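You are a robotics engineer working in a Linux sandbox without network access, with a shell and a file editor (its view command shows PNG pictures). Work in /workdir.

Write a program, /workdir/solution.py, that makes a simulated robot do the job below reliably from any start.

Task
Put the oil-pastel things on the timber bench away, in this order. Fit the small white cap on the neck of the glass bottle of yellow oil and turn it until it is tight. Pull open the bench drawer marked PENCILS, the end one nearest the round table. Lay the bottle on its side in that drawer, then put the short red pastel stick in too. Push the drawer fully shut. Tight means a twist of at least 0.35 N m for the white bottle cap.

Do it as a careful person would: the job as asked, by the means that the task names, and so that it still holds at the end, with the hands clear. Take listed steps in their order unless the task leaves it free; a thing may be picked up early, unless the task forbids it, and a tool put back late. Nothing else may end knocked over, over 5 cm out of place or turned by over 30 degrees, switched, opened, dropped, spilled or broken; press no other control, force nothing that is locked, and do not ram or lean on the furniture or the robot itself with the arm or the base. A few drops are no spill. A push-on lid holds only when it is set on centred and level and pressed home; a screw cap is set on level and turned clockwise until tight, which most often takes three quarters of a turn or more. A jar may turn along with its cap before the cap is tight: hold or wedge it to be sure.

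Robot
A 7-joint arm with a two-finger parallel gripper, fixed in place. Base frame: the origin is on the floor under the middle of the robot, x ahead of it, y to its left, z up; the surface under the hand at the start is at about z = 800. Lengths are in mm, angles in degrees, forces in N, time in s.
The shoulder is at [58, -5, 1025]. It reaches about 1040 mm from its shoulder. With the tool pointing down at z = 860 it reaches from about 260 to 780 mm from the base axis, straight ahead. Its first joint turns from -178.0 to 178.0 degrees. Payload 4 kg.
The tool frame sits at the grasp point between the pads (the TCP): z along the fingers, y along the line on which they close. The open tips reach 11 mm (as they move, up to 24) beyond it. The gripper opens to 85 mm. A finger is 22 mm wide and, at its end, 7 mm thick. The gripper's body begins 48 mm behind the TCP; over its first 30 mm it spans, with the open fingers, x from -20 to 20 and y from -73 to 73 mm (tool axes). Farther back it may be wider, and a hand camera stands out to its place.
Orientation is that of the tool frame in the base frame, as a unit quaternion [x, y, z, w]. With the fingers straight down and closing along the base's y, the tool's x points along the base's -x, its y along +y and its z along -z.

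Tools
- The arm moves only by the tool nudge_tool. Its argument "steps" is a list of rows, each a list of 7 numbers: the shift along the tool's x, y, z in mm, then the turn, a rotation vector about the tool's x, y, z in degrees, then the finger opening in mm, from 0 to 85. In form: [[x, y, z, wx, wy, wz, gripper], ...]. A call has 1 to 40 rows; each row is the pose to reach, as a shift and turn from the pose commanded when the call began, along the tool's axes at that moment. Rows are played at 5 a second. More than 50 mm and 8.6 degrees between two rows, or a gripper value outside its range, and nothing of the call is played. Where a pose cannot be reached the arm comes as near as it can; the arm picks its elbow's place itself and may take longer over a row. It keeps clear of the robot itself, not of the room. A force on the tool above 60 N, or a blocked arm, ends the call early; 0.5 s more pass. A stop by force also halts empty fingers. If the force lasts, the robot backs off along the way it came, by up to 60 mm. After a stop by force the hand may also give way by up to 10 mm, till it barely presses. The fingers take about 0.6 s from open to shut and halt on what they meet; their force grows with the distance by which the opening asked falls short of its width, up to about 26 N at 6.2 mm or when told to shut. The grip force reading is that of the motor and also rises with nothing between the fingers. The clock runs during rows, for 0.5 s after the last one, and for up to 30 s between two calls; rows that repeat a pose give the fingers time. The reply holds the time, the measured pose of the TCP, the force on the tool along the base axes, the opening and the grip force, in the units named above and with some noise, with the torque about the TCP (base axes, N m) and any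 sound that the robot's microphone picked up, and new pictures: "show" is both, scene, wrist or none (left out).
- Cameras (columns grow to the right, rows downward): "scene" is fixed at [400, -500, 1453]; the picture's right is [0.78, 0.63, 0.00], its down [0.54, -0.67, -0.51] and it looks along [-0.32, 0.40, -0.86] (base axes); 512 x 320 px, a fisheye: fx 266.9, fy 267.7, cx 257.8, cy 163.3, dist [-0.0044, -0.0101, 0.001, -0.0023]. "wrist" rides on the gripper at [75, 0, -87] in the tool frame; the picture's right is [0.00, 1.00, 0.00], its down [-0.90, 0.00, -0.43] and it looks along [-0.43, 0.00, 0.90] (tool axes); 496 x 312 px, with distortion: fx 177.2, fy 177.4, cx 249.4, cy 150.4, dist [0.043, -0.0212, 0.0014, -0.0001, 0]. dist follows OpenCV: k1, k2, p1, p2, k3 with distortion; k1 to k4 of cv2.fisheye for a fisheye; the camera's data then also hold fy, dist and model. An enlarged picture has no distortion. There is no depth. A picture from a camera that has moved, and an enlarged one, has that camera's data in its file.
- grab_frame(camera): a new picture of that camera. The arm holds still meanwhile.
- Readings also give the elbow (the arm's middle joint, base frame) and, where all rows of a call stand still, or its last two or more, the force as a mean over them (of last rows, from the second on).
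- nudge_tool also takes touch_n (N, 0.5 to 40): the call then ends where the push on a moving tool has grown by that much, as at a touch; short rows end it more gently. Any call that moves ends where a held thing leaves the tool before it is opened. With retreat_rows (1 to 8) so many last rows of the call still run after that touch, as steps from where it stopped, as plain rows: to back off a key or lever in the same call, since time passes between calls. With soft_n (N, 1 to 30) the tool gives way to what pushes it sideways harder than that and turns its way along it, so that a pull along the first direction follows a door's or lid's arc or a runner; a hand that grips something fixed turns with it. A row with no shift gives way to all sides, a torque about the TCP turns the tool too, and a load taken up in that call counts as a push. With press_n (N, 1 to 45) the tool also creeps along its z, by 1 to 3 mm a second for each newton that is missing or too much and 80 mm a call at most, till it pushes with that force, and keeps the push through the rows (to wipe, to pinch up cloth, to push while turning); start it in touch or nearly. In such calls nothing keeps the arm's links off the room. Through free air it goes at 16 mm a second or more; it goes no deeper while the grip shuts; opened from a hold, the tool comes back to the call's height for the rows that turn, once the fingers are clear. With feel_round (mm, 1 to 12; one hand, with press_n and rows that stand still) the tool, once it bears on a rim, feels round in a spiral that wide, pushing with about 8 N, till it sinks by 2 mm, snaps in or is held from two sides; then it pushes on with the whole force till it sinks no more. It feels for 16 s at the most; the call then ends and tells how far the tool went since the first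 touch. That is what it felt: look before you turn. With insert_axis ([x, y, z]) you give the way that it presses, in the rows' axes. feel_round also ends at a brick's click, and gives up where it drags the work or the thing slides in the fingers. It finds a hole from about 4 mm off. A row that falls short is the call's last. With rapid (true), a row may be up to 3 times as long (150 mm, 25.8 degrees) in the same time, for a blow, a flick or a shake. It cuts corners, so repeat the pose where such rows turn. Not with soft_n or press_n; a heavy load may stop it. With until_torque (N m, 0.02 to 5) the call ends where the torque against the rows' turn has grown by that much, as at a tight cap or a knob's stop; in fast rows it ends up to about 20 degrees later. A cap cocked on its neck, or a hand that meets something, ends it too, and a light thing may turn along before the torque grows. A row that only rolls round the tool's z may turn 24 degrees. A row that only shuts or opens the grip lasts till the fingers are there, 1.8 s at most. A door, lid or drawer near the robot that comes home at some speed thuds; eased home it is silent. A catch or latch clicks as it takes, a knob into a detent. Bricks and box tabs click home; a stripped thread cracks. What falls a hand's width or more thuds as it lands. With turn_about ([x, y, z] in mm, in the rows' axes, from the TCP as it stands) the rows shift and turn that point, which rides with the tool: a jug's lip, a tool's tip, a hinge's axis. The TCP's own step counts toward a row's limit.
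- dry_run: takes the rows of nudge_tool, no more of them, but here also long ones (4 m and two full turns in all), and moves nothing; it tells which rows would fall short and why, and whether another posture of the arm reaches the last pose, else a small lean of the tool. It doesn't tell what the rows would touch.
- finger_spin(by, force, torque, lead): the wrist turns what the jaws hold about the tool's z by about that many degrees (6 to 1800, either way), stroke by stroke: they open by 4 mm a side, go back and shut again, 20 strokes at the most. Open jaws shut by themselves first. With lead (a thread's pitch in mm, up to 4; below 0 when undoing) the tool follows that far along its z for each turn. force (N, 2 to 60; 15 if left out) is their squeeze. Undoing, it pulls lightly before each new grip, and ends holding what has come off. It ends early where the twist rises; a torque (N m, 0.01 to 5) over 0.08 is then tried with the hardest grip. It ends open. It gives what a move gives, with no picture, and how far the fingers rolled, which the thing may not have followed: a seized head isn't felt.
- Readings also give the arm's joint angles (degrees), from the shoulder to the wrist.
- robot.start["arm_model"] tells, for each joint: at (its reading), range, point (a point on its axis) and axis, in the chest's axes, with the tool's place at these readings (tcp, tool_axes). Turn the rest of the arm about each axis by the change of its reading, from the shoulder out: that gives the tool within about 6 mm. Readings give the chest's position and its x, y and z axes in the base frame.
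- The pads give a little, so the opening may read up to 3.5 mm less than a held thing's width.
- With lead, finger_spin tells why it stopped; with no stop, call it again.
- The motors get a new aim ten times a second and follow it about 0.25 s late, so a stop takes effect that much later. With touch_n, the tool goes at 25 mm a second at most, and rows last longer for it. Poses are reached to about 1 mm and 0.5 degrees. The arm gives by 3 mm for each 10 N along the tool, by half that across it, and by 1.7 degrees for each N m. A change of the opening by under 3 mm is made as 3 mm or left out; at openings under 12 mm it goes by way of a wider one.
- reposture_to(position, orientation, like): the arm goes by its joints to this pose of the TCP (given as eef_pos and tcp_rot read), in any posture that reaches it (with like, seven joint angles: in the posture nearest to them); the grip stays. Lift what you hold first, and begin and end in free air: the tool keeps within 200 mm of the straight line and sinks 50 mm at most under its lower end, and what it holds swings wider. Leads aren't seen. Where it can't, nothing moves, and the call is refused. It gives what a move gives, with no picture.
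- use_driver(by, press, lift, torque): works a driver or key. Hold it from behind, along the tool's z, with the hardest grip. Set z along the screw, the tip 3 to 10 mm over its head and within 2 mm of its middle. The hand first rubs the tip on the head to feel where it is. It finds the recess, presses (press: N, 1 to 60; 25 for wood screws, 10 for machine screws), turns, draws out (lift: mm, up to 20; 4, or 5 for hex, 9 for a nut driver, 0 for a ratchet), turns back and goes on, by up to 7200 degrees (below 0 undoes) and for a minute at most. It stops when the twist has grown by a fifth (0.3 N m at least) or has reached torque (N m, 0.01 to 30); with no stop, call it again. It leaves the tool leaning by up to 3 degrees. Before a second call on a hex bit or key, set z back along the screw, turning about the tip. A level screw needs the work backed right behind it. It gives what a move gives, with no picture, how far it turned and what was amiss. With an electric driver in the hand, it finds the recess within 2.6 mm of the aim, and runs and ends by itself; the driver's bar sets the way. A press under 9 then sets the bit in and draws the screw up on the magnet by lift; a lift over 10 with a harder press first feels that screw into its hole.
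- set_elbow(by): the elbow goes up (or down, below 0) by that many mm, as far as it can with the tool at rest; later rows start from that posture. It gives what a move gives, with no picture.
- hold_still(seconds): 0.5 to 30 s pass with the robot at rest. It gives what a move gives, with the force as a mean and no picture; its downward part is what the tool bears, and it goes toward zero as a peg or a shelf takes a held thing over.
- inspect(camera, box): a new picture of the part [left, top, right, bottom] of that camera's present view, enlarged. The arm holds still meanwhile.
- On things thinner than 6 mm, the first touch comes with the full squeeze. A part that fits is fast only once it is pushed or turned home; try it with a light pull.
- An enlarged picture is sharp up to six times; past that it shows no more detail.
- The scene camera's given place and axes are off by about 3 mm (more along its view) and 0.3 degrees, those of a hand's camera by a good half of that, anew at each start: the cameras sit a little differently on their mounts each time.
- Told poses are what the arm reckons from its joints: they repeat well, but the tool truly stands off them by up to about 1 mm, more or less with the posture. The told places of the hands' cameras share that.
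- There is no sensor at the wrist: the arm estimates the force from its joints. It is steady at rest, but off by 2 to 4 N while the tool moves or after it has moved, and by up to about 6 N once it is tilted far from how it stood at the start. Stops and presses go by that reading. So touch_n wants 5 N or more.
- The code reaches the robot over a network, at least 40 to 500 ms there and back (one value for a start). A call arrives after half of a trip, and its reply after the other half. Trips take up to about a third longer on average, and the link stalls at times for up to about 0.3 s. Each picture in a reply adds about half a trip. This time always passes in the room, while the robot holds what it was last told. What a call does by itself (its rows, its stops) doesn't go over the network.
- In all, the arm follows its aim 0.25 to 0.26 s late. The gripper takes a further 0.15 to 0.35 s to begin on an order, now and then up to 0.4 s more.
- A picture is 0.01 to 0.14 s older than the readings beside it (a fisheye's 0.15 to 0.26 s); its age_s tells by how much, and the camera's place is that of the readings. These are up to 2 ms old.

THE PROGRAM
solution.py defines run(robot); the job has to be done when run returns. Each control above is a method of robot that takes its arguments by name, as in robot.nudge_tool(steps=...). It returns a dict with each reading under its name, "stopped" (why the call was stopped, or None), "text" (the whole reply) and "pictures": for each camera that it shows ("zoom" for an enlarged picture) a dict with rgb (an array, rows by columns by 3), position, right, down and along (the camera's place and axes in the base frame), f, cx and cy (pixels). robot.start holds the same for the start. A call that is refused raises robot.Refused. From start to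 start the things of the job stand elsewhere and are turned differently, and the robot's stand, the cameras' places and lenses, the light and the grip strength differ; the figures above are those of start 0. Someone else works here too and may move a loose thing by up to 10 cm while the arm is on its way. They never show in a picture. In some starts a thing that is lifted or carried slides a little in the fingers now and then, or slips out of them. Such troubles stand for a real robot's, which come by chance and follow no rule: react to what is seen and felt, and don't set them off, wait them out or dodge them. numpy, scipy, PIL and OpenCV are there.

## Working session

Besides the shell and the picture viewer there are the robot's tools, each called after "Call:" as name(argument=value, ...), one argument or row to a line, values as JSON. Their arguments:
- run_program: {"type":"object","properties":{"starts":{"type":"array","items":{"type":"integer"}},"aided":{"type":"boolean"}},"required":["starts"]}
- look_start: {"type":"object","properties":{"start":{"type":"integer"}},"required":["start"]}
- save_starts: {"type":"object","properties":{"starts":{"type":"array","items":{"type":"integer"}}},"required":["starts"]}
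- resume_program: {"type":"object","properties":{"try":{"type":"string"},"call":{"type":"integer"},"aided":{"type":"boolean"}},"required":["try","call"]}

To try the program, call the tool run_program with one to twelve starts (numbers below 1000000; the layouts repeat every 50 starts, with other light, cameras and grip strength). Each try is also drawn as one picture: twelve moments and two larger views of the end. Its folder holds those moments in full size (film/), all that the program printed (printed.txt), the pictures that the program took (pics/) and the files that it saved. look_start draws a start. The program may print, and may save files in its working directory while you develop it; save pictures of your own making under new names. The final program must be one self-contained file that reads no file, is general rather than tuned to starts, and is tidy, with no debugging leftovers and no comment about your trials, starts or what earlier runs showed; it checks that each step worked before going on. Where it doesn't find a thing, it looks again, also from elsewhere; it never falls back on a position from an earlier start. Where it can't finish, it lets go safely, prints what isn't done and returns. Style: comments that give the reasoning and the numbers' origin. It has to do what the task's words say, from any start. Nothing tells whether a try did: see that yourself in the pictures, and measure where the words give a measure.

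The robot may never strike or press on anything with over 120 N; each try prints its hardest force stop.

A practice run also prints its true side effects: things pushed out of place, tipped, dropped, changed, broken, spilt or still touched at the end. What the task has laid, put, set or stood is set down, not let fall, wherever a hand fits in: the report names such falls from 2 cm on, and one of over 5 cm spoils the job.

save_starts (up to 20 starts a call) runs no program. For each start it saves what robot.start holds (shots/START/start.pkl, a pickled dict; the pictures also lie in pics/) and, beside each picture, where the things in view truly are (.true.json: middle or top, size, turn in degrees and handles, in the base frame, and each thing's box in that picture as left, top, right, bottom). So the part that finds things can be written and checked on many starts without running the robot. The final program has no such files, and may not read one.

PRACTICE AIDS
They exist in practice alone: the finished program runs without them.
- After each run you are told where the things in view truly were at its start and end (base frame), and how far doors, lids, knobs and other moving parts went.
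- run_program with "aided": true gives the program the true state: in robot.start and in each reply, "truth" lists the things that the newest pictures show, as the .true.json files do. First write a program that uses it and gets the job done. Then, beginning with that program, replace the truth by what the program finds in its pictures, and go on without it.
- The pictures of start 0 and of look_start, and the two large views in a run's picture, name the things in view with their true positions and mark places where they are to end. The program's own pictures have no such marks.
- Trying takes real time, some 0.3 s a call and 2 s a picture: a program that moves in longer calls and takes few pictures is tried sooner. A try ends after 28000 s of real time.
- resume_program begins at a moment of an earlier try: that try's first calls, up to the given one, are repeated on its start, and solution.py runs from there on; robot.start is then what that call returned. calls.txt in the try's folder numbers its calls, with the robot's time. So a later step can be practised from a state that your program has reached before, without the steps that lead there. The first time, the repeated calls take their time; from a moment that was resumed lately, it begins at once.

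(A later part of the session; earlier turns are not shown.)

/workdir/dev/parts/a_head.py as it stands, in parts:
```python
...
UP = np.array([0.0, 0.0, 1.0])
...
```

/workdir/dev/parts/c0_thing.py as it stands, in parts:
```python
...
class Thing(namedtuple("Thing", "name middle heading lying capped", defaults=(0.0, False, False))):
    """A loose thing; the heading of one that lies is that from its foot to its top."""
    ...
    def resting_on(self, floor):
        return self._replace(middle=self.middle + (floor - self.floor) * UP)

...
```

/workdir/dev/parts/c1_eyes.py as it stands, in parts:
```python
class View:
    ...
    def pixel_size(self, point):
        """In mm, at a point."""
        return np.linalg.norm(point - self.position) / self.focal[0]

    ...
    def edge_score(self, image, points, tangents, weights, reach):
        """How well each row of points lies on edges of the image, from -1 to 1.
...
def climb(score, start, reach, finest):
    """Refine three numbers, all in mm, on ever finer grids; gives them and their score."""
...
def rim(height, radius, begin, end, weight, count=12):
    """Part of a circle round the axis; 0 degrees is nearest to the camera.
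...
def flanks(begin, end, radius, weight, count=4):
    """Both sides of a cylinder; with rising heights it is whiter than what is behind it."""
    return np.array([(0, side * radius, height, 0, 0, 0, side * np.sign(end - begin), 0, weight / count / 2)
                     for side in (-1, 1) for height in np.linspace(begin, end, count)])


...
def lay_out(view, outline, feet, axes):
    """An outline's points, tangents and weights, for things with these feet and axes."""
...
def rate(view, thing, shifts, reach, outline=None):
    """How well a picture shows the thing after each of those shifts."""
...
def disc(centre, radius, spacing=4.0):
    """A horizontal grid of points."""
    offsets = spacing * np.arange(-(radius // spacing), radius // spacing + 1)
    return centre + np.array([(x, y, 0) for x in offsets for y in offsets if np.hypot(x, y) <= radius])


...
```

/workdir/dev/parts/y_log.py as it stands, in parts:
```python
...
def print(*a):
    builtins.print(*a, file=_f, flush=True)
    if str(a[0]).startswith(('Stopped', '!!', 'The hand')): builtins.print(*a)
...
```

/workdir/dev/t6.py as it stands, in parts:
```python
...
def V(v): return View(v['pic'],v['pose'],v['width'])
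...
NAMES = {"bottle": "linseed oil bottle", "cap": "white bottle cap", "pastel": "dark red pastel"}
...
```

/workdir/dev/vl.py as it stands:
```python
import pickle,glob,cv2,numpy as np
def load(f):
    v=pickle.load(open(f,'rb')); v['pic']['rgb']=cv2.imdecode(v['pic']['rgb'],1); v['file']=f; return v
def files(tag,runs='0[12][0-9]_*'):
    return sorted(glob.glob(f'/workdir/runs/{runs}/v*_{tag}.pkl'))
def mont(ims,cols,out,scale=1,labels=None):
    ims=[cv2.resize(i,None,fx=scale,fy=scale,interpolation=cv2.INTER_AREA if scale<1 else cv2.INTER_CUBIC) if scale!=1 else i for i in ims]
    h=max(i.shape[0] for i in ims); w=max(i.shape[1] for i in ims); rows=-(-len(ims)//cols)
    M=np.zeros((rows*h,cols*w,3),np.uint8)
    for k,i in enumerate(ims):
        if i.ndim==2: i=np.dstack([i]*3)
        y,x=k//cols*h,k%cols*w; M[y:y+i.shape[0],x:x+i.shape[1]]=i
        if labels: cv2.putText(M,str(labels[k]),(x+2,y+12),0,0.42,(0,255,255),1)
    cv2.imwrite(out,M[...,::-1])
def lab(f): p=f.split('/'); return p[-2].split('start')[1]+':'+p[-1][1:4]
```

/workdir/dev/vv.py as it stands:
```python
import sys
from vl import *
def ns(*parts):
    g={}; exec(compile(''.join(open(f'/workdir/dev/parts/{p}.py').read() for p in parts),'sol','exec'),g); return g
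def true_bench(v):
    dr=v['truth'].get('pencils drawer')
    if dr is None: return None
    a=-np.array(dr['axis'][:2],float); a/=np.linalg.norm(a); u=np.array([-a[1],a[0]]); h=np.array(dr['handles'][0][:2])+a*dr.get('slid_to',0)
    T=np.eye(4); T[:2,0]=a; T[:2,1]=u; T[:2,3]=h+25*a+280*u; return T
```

```bash
cd /workdir/dev; python - <<'E'
from vl import *
fs=[glob.glob(f'/workdir/runs/032_start11/v{n:03d}_*')[0] for n in (53,55,57,69,72,74,77,88,92) if glob.glob(f'/workdir/runs/032_start11/v{n:03d}_*')]
mont([load(f)['pic']['rgb'] for f in fs],3,'/workdir/view/m.png',0.8,[lab(f) for f in fs])
E
grep -l 'left the tool' /workdir/runs/*/log.txt; grep -h 'left the tool' /workdir/runs/*/log.txt | cut -c1-120; ls -d /workdir/runs/* | wc -l
```

```text
/workdir/runs/018_start104/log.txt
/workdir/runs/018_start108/log.txt
/workdir/runs/027_start132/log.txt
/workdir/runs/032_start11/log.txt
96 t151 twist<screw_cap<cap_bottle p [442.0, -499.0, 971.1] F [-1.1, -1.7, 4.1] M [-0.03, 0.11, -0.19] w 20.3 0.1 j [-52
100 t156 press<screw_cap<cap_bottle p [441.7, -498.6, 971.4] F [0.0, 1.1, 1.3] M [-0.12, 0.12, 0.05] w 21.1 0.1 j [-51, 
81 t138 press<screw_cap<cap_bottle p [219.0, 614.3, 939.3] F [0.3, 1.4, 3.5] M [0.15, 0.06, 0.11] w 78.0 4.6 j [74, 50, 
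83 t140 go<cap_bottle p [219.0, 613.5, 1005.3] F [-0.3, -1.0, -1.3] M [0.18, -0.02, 0.16] w 21.3 0.5 j [74, 49, -4, 39, 
158 t276 go<bring_near<rearrange<put_pastel p [620.4, -177.1, 843.3] F [0.0, -1.7, -0.5] M [0.08, -0.05, 0.0] w 12.0 0.7
!! stop 158 go<bring_near<rearrange<put_pastel stopped in row 12: the held thing left the tool; the commanded pose is no
62 t110 nudge_tool<go<cap_bottle p [530.9, 486.8, 868.3] F [0.9, 2.2, -0.7] M [-0.23, 0.23, 0.07] w 4.0 3.2 j [44, 61, -
!! stop 62 nudge_tool<go<cap_bottle stopped in row 1: the held thing left the tool; the commanded pose is now the measur
617 t730 nudge_tool<feel<set_down<let_go<cap_bottle p [580.3, 468.9, 858.5] F [0.3, 2.2, 0.6] M [-0.29, 0.12, 0.06] w 0.
104
```

View /workdir/view/m.png

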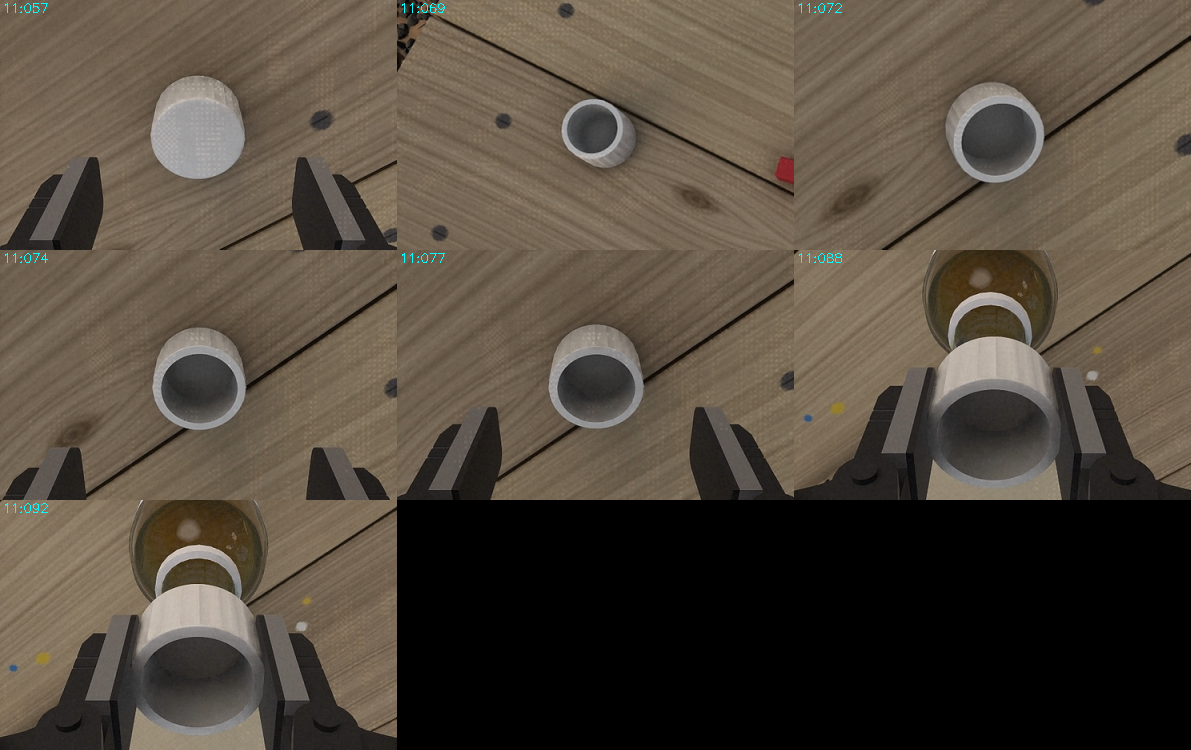

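```bash
cd /workdir; for s in 10 12 13 17; do echo == $s; sed -n '/FAULT.*lay_bottle/,/put_pastel/p' runs/032_start$s/log.txt | grep -E 'LOOK|FAULT|heard|set_down|grip<pick|SAG' | cut -c1-150; done; grep -h SAG runs/032*/log.txt | awk '{print $2}' | sort | uniq -c; sed -n '/^61[3-9] /p;/^62[0-5] /p' runs/032_start11/log.txt | cut -c1-220
```

```text
== 10
!! FAULT ['drop', 'go<lay_bottle', 0, 0.9, 8] 110
110 t202 nudge_tool<go<lay_bottle p [595.6, 194.7, 895.0] F [0.1, 1.8, -0.4] M [-0.16, 0.12, 0.0] w 0.0 20.7 j [42, 42, 56, 106, -82, 61, 109] mean fo
  LOOK bottle [743.8 756.4 829. ] 205 lying score 0.33 change 74.8 err [289.8 596.4] tilt 90
  LOOK bottle [456.4 159.1 667. ] 193 lying score 0.42 change 8.0 err [ 2.4 -0.9] tilt 90
  LOOK bottle [407.7  87.2 667. ] 103 lying score 0.34 change 6.6 err [-46.3 -72.8] tilt 90
== 12
!! FAULT ['drop', 'go<lay_bottle', 0, 0.6, 2] 137
137 t236 nudge_tool<go<lay_bottle p [562.8, 178.9, 895.6] F [1.5, 1.8, -0.2] M [-0.26, 0.27, -0.01] w 0.0 28.4 j [-14, 51, -61, 84, 44, 68, 12] mean f
  LOOK bottle [738.9 730.6 829. ] 160 lying score 0.31 change 13.0 err [193.9 695.6] tilt 90
  LOOK bottle [781.3 744.1 829. ] 147 lying score 0.35 change 1.0 err [236.3 709.1] tilt 90
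  LOOK bottle [740.4 735.2 829. ] 164 lying score 0.26 change 29.9 err [195.4 700.2] tilt 90
  LOOK bottle [547.2  34.1 667. ] 279 lying score 0.58 change 9.0 err [ 2.2 -0.9] tilt 90
  LOOK bottle [547.2  33.9 667. ] 279 lying score 0.59 change 85.1 err [ 2.2 -1.1] tilt 90
  LOOK bottle [581.6 592.  829. ] 175 lying score 0.36 change 104.8 err [ 36.6 557. ] tilt 90
== 13
!! FAULT ['drop', 'go<lay_bottle', 0, 0.5, 8] 110
110 t247 nudge_tool<go<lay_bottle p [563.9, -419.7, 895.8] F [0.8, -0.7, -1.4] M [-0.01, 0.16, 0.04] w 0.0 35.0 j [-47, 62, -38, 39, -140, -89, -122] 
  LOOK bottle [ 510.7 -515.4  667. ] 249 lying score 0.57 change 3.6 err [-2.3  0.6] tilt 90
  LOOK bottle [ 491.4 -640.1  667. ] 455 lying score 0.36 change 56.8 err [ -21.6 -124.1] tilt 90
  LOOK bottle [ 586.2 -526.4  667. ] 152 lying score 0.30 change 32.1 err [ 73.2 -10.4] tilt 90
== 17
!! FAULT ['drop', 'go<lay_bottle', 0, 0.9, 8] 166
166 t308 nudge_tool<go<lay_bottle p [595.3, 224.8, 896.7] F [-0.8, 0.4, 0.8] M [0.03, 0.03, -0.05] w 0.0 22.7 j [5, 44, -50, 100, 80, 58, -106] mean f
  LOOK bottle [ 900.  -101.7  829. ] 200 lying score 0.25 change 4.2 err [ 251.  -299.7] tilt 90
  LOOK bottle [563.7 492.1 829. ] 179 lying score 0.29 change 23.0 err [-85.3 294.1] tilt 90
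  LOOK bottle [654.7 502.4 829. ] 479 lying score 0.31 change 250.8 err [  5.7 304.4] tilt 90
  LOOK bottle [607.8 210.2 829. ] 161 lying score 0.45 change 9.2 err [-41.2  12.2] tilt 90
  LOOK bottle [567.3 213.1 873. ] 0  score 0.27 change 2.7 err [-81.7  15.1] tilt 90
  LOOK bottle [740.2 122.7 829. ] 114 lying score 0.33 change 4.8 err [ 91.2 -75.3] tilt 90
182 t348 nudge_tool<grip<pick<lay_bottle p [618.5, 206.1, 1020.3] F [-0.8, 0.6, 3.1] M [-0.05, -0.17, -0.07] w 85.1 0.0 j [21, 42, 4, 50, -3, 88, 143]
  LOOK bottle [609.8 230.2 829. ] 159 lying score 0.28 change 23.1 err [-39.2  32.2] tilt 90
  LOOK bottle [647.8 198.2 829. ] 343 lying score 0.53 change 1.0 err [-1.2  0.2] tilt 90
  LOOK bottle [605.8 228.2 829. ] 505 lying score 0.26 change 38.1 err [-43.2  30.2] tilt 90
  LOOK bottle [707.8 210.2 829. ] 178 lying score 0.30 change 11.1 err [58.8 12.2] tilt 90
189 t365 nudge_tool<grip<pick<lay_bottle p [636.9, 201.7, 1019.9] F [-1.8, -0.8, 2.1] M [0.23, -0.14, -0.09] w 85.1 0.0 j [23, 45, 12, 44, -9, 91, -32
  LOOK bottle [650.8 194.2 829. ] 343 lying score 0.80 change 5.0 err [ 1.8 -3.8] tilt 90
  LOOK bottle [651.8 195.2 829. ] 342 lying score 0.79 change 2.4 err [ 2.8 -2.8] tilt 90
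  LOOK bottle [651.8 194.2 829. ] 343 lying score 0.78 change 2.0 err [ 2.8 -3.8] tilt 90
198 t375 nudge_tool<grip<pick<lay_bottle p [640.9, 199.3, 832.1] F [-0.5, 0.4, 2.0] M [0.05, 0.15, 0.0] w 57.8 36.2 j [24, 52, 11, 65, -9, 63, -31] me
205 t395 nudge_tool<feel<set_down<lay_bottle p [398.5, 380.7, 670.1] F [0.2, -0.4, -1.1] M [0.07, 0.14, 0.1] w 57.8 36.7 j [50, 57, 3, 93, -6, 30, -43
206 t396 nudge_tool<grip<set_down<lay_bottle p [398.5, 380.7, 670.1] F [0.1, -0.5, 1.5] M [0.07, 0.15, -0.02] w 84.8 0.1 j [50, 57, 3, 93, -6, 30, -43
  LOOK bottle [408.6 376.3 667. ] 1 lying score 0.77 change 6.4 err [ 2.6 -3.7] tilt 90
      7 -0.0
      1 -2.0
      1 -4.0
613 t721 nudge_tool<go<let_go<cap_bottle p [667.7, 173.2, 981.6] F [-0.8, 1.3, -1.5] M [-0.1, 0.08, 0.0] w 33.7 24.3 j [7, 52, -29, 42, 22, 90, 157] 
614 t722 nudge_tool<go<let_go<cap_bottle p [667.6, 172.7, 994.7] F [0.1, 0.7, -1.9] M [0.03, 0.17, 0.02] w 33.7 23.5 j [7, 51, -29, 40, 22, 92, 157] 
615 t726 nudge_tool<go<let_go<cap_bottle p [539.5, 431.1, 994.8] F [0.4, 0.9, 0.7] M [-0.12, 0.08, 0.06] w 33.7 23.8 j [37, 53, -17, 34, 14, 94, 75] 
616 t729 nudge_tool<go<let_go<cap_bottle p [580.7, 469.2, 867.2] F [0.5, 1.5, 1.1] M [-0.2, 0.18, 0.08] w 33.7 23.9 j [39, 67, -16, 26, 14, 88, 76] 
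617 t730 nudge_tool<feel<set_down<let_go<cap_bottle p [580.3, 468.9, 858.5] F [0.3, 2.2, 0.6] M [-0.29, 0.12, 0.06] w 0.0 17.3 j [39, 67, -16, 27, 14, 86, 76] stopped in row 4: the held thing left the tool; the commanded
618 t733 nudge_tool<feel<set_down<let_go<cap_bottle p [580.4, 470.4, 845.8] F [0.7, 1.4, 2.3] M [-0.19, 0.27, 0.03] w 0.0 17.7 j [38, 67, -16, 30, 14, 83, 76] stopped in row 12: the force on the tool changed by as much a
619 t735 nudge_tool<grip<set_down<let_go<cap_bottle p [580.3, 469.3, 845.1] F [0.1, 2.4, 1.3] M [-0.24, 0.12, 0.03] w 60.1 0.1 j [38, 68, -16, 29, 14, 84, 76] mean force: [0.48, 2.08, 1.92]
620 t736 nudge_tool<grip<let_go<cap_bottle p [580.4, 469.3, 845.2] F [0.1, 2.4, 1.2] M [-0.24, 0.1, 0.03] w 60.1 0.0 j [38, 68, -16, 29, 14, 84, 76] mean force: [0.1, 2.4, 1.31]
621 t738 nudge_tool<go<let_go<cap_bottle p [580.5, 469.0, 885.9] F [1.3, 0.3, 0.0] M [-0.04, 0.27, 0.01] w 60.1 0.0 j [39, 67, -16, 23, 14, 90, 77] 
622 t740 nudge_tool<go<let_go<cap_bottle p [530.2, 423.7, 1019.5] F [0.2, 0.9, -0.8] M [-0.08, 0.11, 0.07] w 60.1 0.1 j [37, 50, -17, 35, 13, 96, 75] 
623 t744 reposture<travel<travel<pick<cap_bottle p [529.9, 423.4, 1020.5] F [0.1, 1.8, -1.9] M [-0.23, 0.08, 0.02] w 60.1 0.0 j [41, 49, -1, 35, 1, 96, 80] 
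624 t745 nudge_tool<grip<pick<cap_bottle p [529.9, 423.3, 1020.0] F [0.3, 1.7, -1.8] M [-0.23, 0.1, 0.03] w 60.1 0.1 j [41, 49, -2, 35, 1, 95, 80] mean force: [0.23, 1.79, -1.78]
625 PIC zoom<close_look<find_again<look_again<look_again<pick<cap_bottle
```

```bash
cd /workdir; cat dev/t6.py | head -50; ls runs/*/v*close_look.pkl | wc -l; nproc
```

```text
from vv import *
g=ns('a_head','b_plan','c0_thing','c1_eyes'); globals().update({k:v for k,v in g.items() if not k.startswith('__')})
def V(v): return View(v['pic'],v['pose'],v['width'])
def draw(w,rgb,pts,tan):
    im=cv2.resize(rgb,None,fx=2,fy=2,interpolation=cv2.INTER_CUBIC)
    a=w.project(pts)*2+0.5; b=w.project(pts+1.0*unit(np.cross(tan,pts-w.position)))*2+0.5
    for p,q in zip(a,b):
        cv2.circle(im,tuple(np.round(p).astype(int)),1,(255,0,0),-1); cv2.circle(im,tuple(np.round(q).astype(int)),0,(0,0,255),-1)
    return im
RUNS=[d.split('/')[-1] for d in sorted(glob.glob('/workdir/runs/015_*')+glob.glob('/workdir/runs/02[45]_*'))]
NAMES = {"bottle": "linseed oil bottle", "cap": "white bottle cap", "pastel": "dark red pastel"}
def true_thing(v,name):
    t=v['truth'].get(NAMES[name]); capped=v['capped']
    if t is None: return None
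    c=np.array(t['centre'],float)
    if name=='pastel': return Thing(name,c,t['yaw']+90,True)
    if name=='bottle' and t['tilt']>60:
        k=np.array(v['truth'][NAMES['cap']]['centre'])-c; h=heading_of(k)
        return Thing(name,c+2*level(h),h,True,capped)
    if name=='bottle': return Thing(name,at_height(c,800+(147 if capped else 143)/2),capped=capped)
    return Thing(name,c)
1276
2
```

```bash
cd /workdir/dev; cat vv.py | head -20; cat > t19.py <<'E'
from t6 import *
import re,sys
HOLLOW=rim(21.5,13.9,180,-165,1,24)
CAP_OUT=np.vstack([rim(21.3, 17.3, 90, 270, 4), flanks(4, 18, 17.3, 3, 3), rim(0, 17.3, -80, 80, 3)])
rows=[]
for d in sorted(glob.glob('/workdir/runs/02[6-9]_*')+glob.glob('/workdir/runs/03*')):
    log=open(d+'/log.txt').read().split('\n'); k=0
    for i,l in enumerate(log[:-1]):
        m=re.match(r'  LOOK cap \[(.*?)\] \S+  score (\S+)',log[i+1])
        if m and 'PIC zoom' in l and float(m.group(2))>0.5:
            k+=1
            if k>5 and '032_start11' not in d or k>12: continue
            v=load(glob.glob(f'{d}/v{int(l.split()[0]):03d}_*')[0]); w=V(v); t=Thing('cap',np.array(m.group(1).split(),float))
            z=np.zeros((1,3))
            h=w.edge_score(w.bright,*lay_out(w,HOLLOW,(t.middle-11*UP)[None],UP),1.5)[0]
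            ly=t._replace(lying=True).resting_on(800); P=disc(ly.middle,16,2)
            sh=np.vstack([np.column_stack([(P-ly.middle)[:,:2],np.full(len(P),s)]) for s in np.radians(np.arange(0,360,15))*17])
            b=sh[np.argmax(rate(w,ly,sh,4.0,CAP_OUT))]
            fin=max(1.0,1.2*w.pixel_size(t.middle))
            b,q=climb(lambda s,r: rate(w,ly,s,r,CAP_OUT),b,4.0,fin)
            rows.append((lab(v['file']),float(m.group(2)),round(h,2),round(q,2),round(np.linalg.norm(w.position-t.middle)),v['truth'].get(NAMES['cap'],{}).get('tilt')))
import pickle; pickle.dump(rows,open('/tmp/rows.pkl','wb'))
print(len(rows))
print('hollow',sorted(rows,key=lambda r:-r[2])[:22])
print('lying',sorted(rows,key=lambda r:r[1]-r[3])[:25])
print(np.percentile([r[3] for r in rows],[10,50,90,100]),np.percentile([r[1] for r in rows],[0,10,50,90,100]))
E
OMP_NUM_THREADS=1 python t19.py
```

```text
import sys
from vl import *
def ns(*parts):
    g={}; exec(compile(''.join(open(f'/workdir/dev/parts/{p}.py').read() for p in parts),'sol','exec'),g); return g
def true_bench(v):
    dr=v['truth'].get('pencils drawer')
    if dr is None: return None
    a=-np.array(dr['axis'][:2],float); a/=np.linalg.norm(a); u=np.array([-a[1],a[0]]); h=np.array(dr['handles'][0][:2])+a*dr.get('slid_to',0)
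    T=np.eye(4); T[:2,0]=a; T[:2,1]=u; T[:2,3]=h+25*a+280*u; return TTraceback (most recent call last):
  File "/workdir/dev/t19.py", line 7, in <module>
    log=open(d+'/log.txt').read().split('\n'); k=0
        ~~~~^^^^^^^^^^^^^^
FileNotFoundError: [Errno 2] No such file or directory: '/workdir/runs/028_start132/log.txt'
```

```bash
cd /workdir/dev; sed -i "s#^    log=open(d+'/log.txt')#    if not glob.glob(d+'/log.txt'): continue\n    log=open(d+'/log.txt')#" t19.py; OMP_NUM_THREADS=1 python t19.py
```

```text
243
hollow [('11:069', 0.77, np.float64(0.74), np.float64(0.66), 521, 180), ('11:072', 0.77, np.float64(0.73), np.float64(0.57), 315, 180), ('11:074', 0.77, np.float64(0.72), np.float64(0.52), 188, 180), ('11:164', 0.77, np.float64(0.72), np.float64(0.54), 321, 180), ('11:077', 0.76, np.float64(0.71), np.float64(0.59), 159, 180), ('134:013', 0.73, np.float64(0.16), np.float64(0.59), 485, 0), ('134:017', 0.75, np.float64(0.14), np.float64(0.55), 304, 0), ('134:022', 0.71, np.float64(0.14), np.float64(0.65), 160, 0), ('134:019', 0.72, np.float64(0.11), np.float64(0.6), 188, 0), ('7:012', 0.74, np.float64(0.04), np.float64(0.65), 533, 0), ('129:052', 0.78, np.float64(0.01), np.float64(0.45), 302, 0), ('136:041', 0.65, np.float64(0.0), np.float64(0.55), 162, 0), ('136:053', 0.71, np.float64(-0.01), np.float64(0.44), 301, 0), ('157:015', 0.71, np.float64(-0.01), np.float64(0.67), 531, None), ('157:060', 0.67, np.float64(-0.01), np.float64(0.43), 301, None), ('12:015', 0.7, np.float64(-0.01), np.float64(0.61), 488, 0), ('127:013', 0.7, np.float64(-0.02), np.float64(0.67), 529, 0), ('131:013', 0.76, np.float64(-0.02), np.float64(0.42), 470, 0), ('157:015', 0.73, np.float64(-0.02), np.float64(0.66), 536, None), ('157:044', 0.7, np.float64(-0.02), np.float64(0.41), 314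, None), ('160:013', 0.74, np.float64(-0.02), np.float64(0.63), 488, None), ('160:036', 0.75, np.float64(-0.02), np.float64(0.57), 306, None)]
lying [('138:011', 0.7, np.float64(-0.05), np.float64(0.73), 563, None), ('4:012', 0.72, np.float64(-0.05), np.float64(0.75), 562, None), ('150:011', 0.69, np.float64(-0.08), np.float64(0.7), 542, None), ('154:013', 0.72, np.float64(-0.05), np.float64(0.73), 560, None), ('137:012', 0.69, np.float64(-0.06), np.float64(0.67), 530, 0), ('132:011', 0.72, np.float64(-0.03), np.float64(0.7), 535, None), ('127:013', 0.7, np.float64(-0.02), np.float64(0.67), 529, 0), ('132:011', 0.72, np.float64(-0.04), np.float64(0.69), 535, 0), ('161:012', 0.72, np.float64(-0.04), np.float64(0.69), 534, None), ('157:015', 0.71, np.float64(-0.01), np.float64(0.67), 531, None), ('155:012', 0.7, np.float64(-0.05), np.float64(0.66), 531, None), ('152:014', 0.68, np.float64(-0.04), np.float64(0.64), 528, None), ('17:011', 0.75, np.float64(-0.04), np.float64(0.71), 539, 0), ('151:011', 0.7, np.float64(-0.04), np.float64(0.65), 525, None), ('155:011', 0.7, np.float64(-0.05), np.float64(0.65), 531, None), ('165:014', 0.69, np.float64(-0.03), np.float64(0.64), 486, None), ('6:011', 0.59, np.float64(-0.15), np.float64(0.54), 567, None), ('5:012', 0.73, np.float64(-0.04), np.float64(0.68), 532, 0), ('128:015', 0.74, np.float64(-0.06), np.float64(0.68), 526, 0), ('134:022', 0.71, np.float64(0.14), np.float64(0.65), 160, 0), ('5:012', 0.73, np.float64(-0.05), np.float64(0.67), 532, 0), ('8:039', 0.73, np.float64(-0.08), np.float64(0.67), 187, 0), ('159:013', 0.76, np.float64(-0.07), np.float64(0.7), 528, None), ('126:012', 0.73, np.float64(-0.03), np.float64(0.66), 525, 0), ('157:015', 0.73, np.float64(-0.02), np.float64(0.66), 536, None)]
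[0.4  0.54 0.66 0.75] [0.58 0.7  0.73 0.77 0.81]
```

```bash
cd /workdir; for s in 7 9; do echo == $s; sed -n '/FAULT.*put_pastel/,/shut_drawer/p' runs/031_start$s/log.txt | grep -E 'LOOK|FAULT|heard|set_down|grip<pick|SAG' | cut -c1-330; done
```

```text
== 7
!! FAULT ['drop', 'go<put_pastel', 0, 0.3] 161
  LOOK pastel [612.8 120.8 806. ] 17 lying score 0.68 change 3.0 err [-1.2  0.8] tilt 0
172 t311 nudge_tool<grip<pick<put_pastel p [613.2, 120.7, 1020.1] F [-0.2, 0.6, 1.1] M [-0.16, 0.05, -0.17] w 35.9 0.0 j [12, 37, -1, 59, 1, 84, 4] mean force: [-0.34, 0.62, 1.1]
  LOOK pastel [612.8 120.8 806. ] 13 lying score 0.75 change 2.0 err [-1.2  0.8] tilt 0
  LOOK pastel [614.8 120.8 806. ] 14 lying score 0.71 change 2.4 err [0.8 0.8] tilt 0
  LOOK pastel [614.8 120.8 806. ] 14 lying score 0.71 change 0.0 err [0.8 0.8] tilt 0
181 t320 nudge_tool<grip<pick<put_pastel p [614.4, 120.4, 826.8] F [-0.5, 0.4, 1.6] M [-0.04, -0.09, -0.12] w 12.0 44.4 j [12, 47, 0, 77, 0, 56, 1] mean force: [-0.6, 0.39, 1.56]
185 t328 nudge_tool<feel<set_down<put_pastel p [372.4, 275.0, 666.1] F [0.6, 0.7, 1.8] M [-0.02, 0.03, -0.17] w 12.0 44.8 j [44, 53, 4, 112, -12, 15, -59] stopped in row 8: the force on the tool changed by as much as was asked; the commanded pose now lies on the row's line, as far along as the tool got
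186 t330 nudge_tool<grip<set_down<put_pastel p [372.5, 273.7, 665.8] F [0.2, 1.1, 1.2] M [-0.18, -0.06, -0.1] w 29.6 0.0 j [44, 53, 4, 112, -12, 15, -59] mean force: [0.2, 1.01, 1.24]
  LOOK pastel [372.7 274.7 644. ] 330 lying score 0.72 change 0.0 err [1.7 0.7] tilt 0
== 9
!! FAULT ['drop', 'go<put_pastel', 0, 0.5] 216
216 t371 nudge_tool<go<put_pastel p [444.1, -79.3, 679.0] F [-0.1, 0.7, 1.3] M [-0.05, 0.01, 0.0] w 0.0 18.9 j [-15, 50, -4, 117, 16, 13, 72] mean force: [0.02, 0.73, 1.32]|heard: thud
  LOOK pastel [445.4 -82.8 644. ] 75 lying score 0.80 change 2.2 err [ 1.4 -1.8] tilt 0
```

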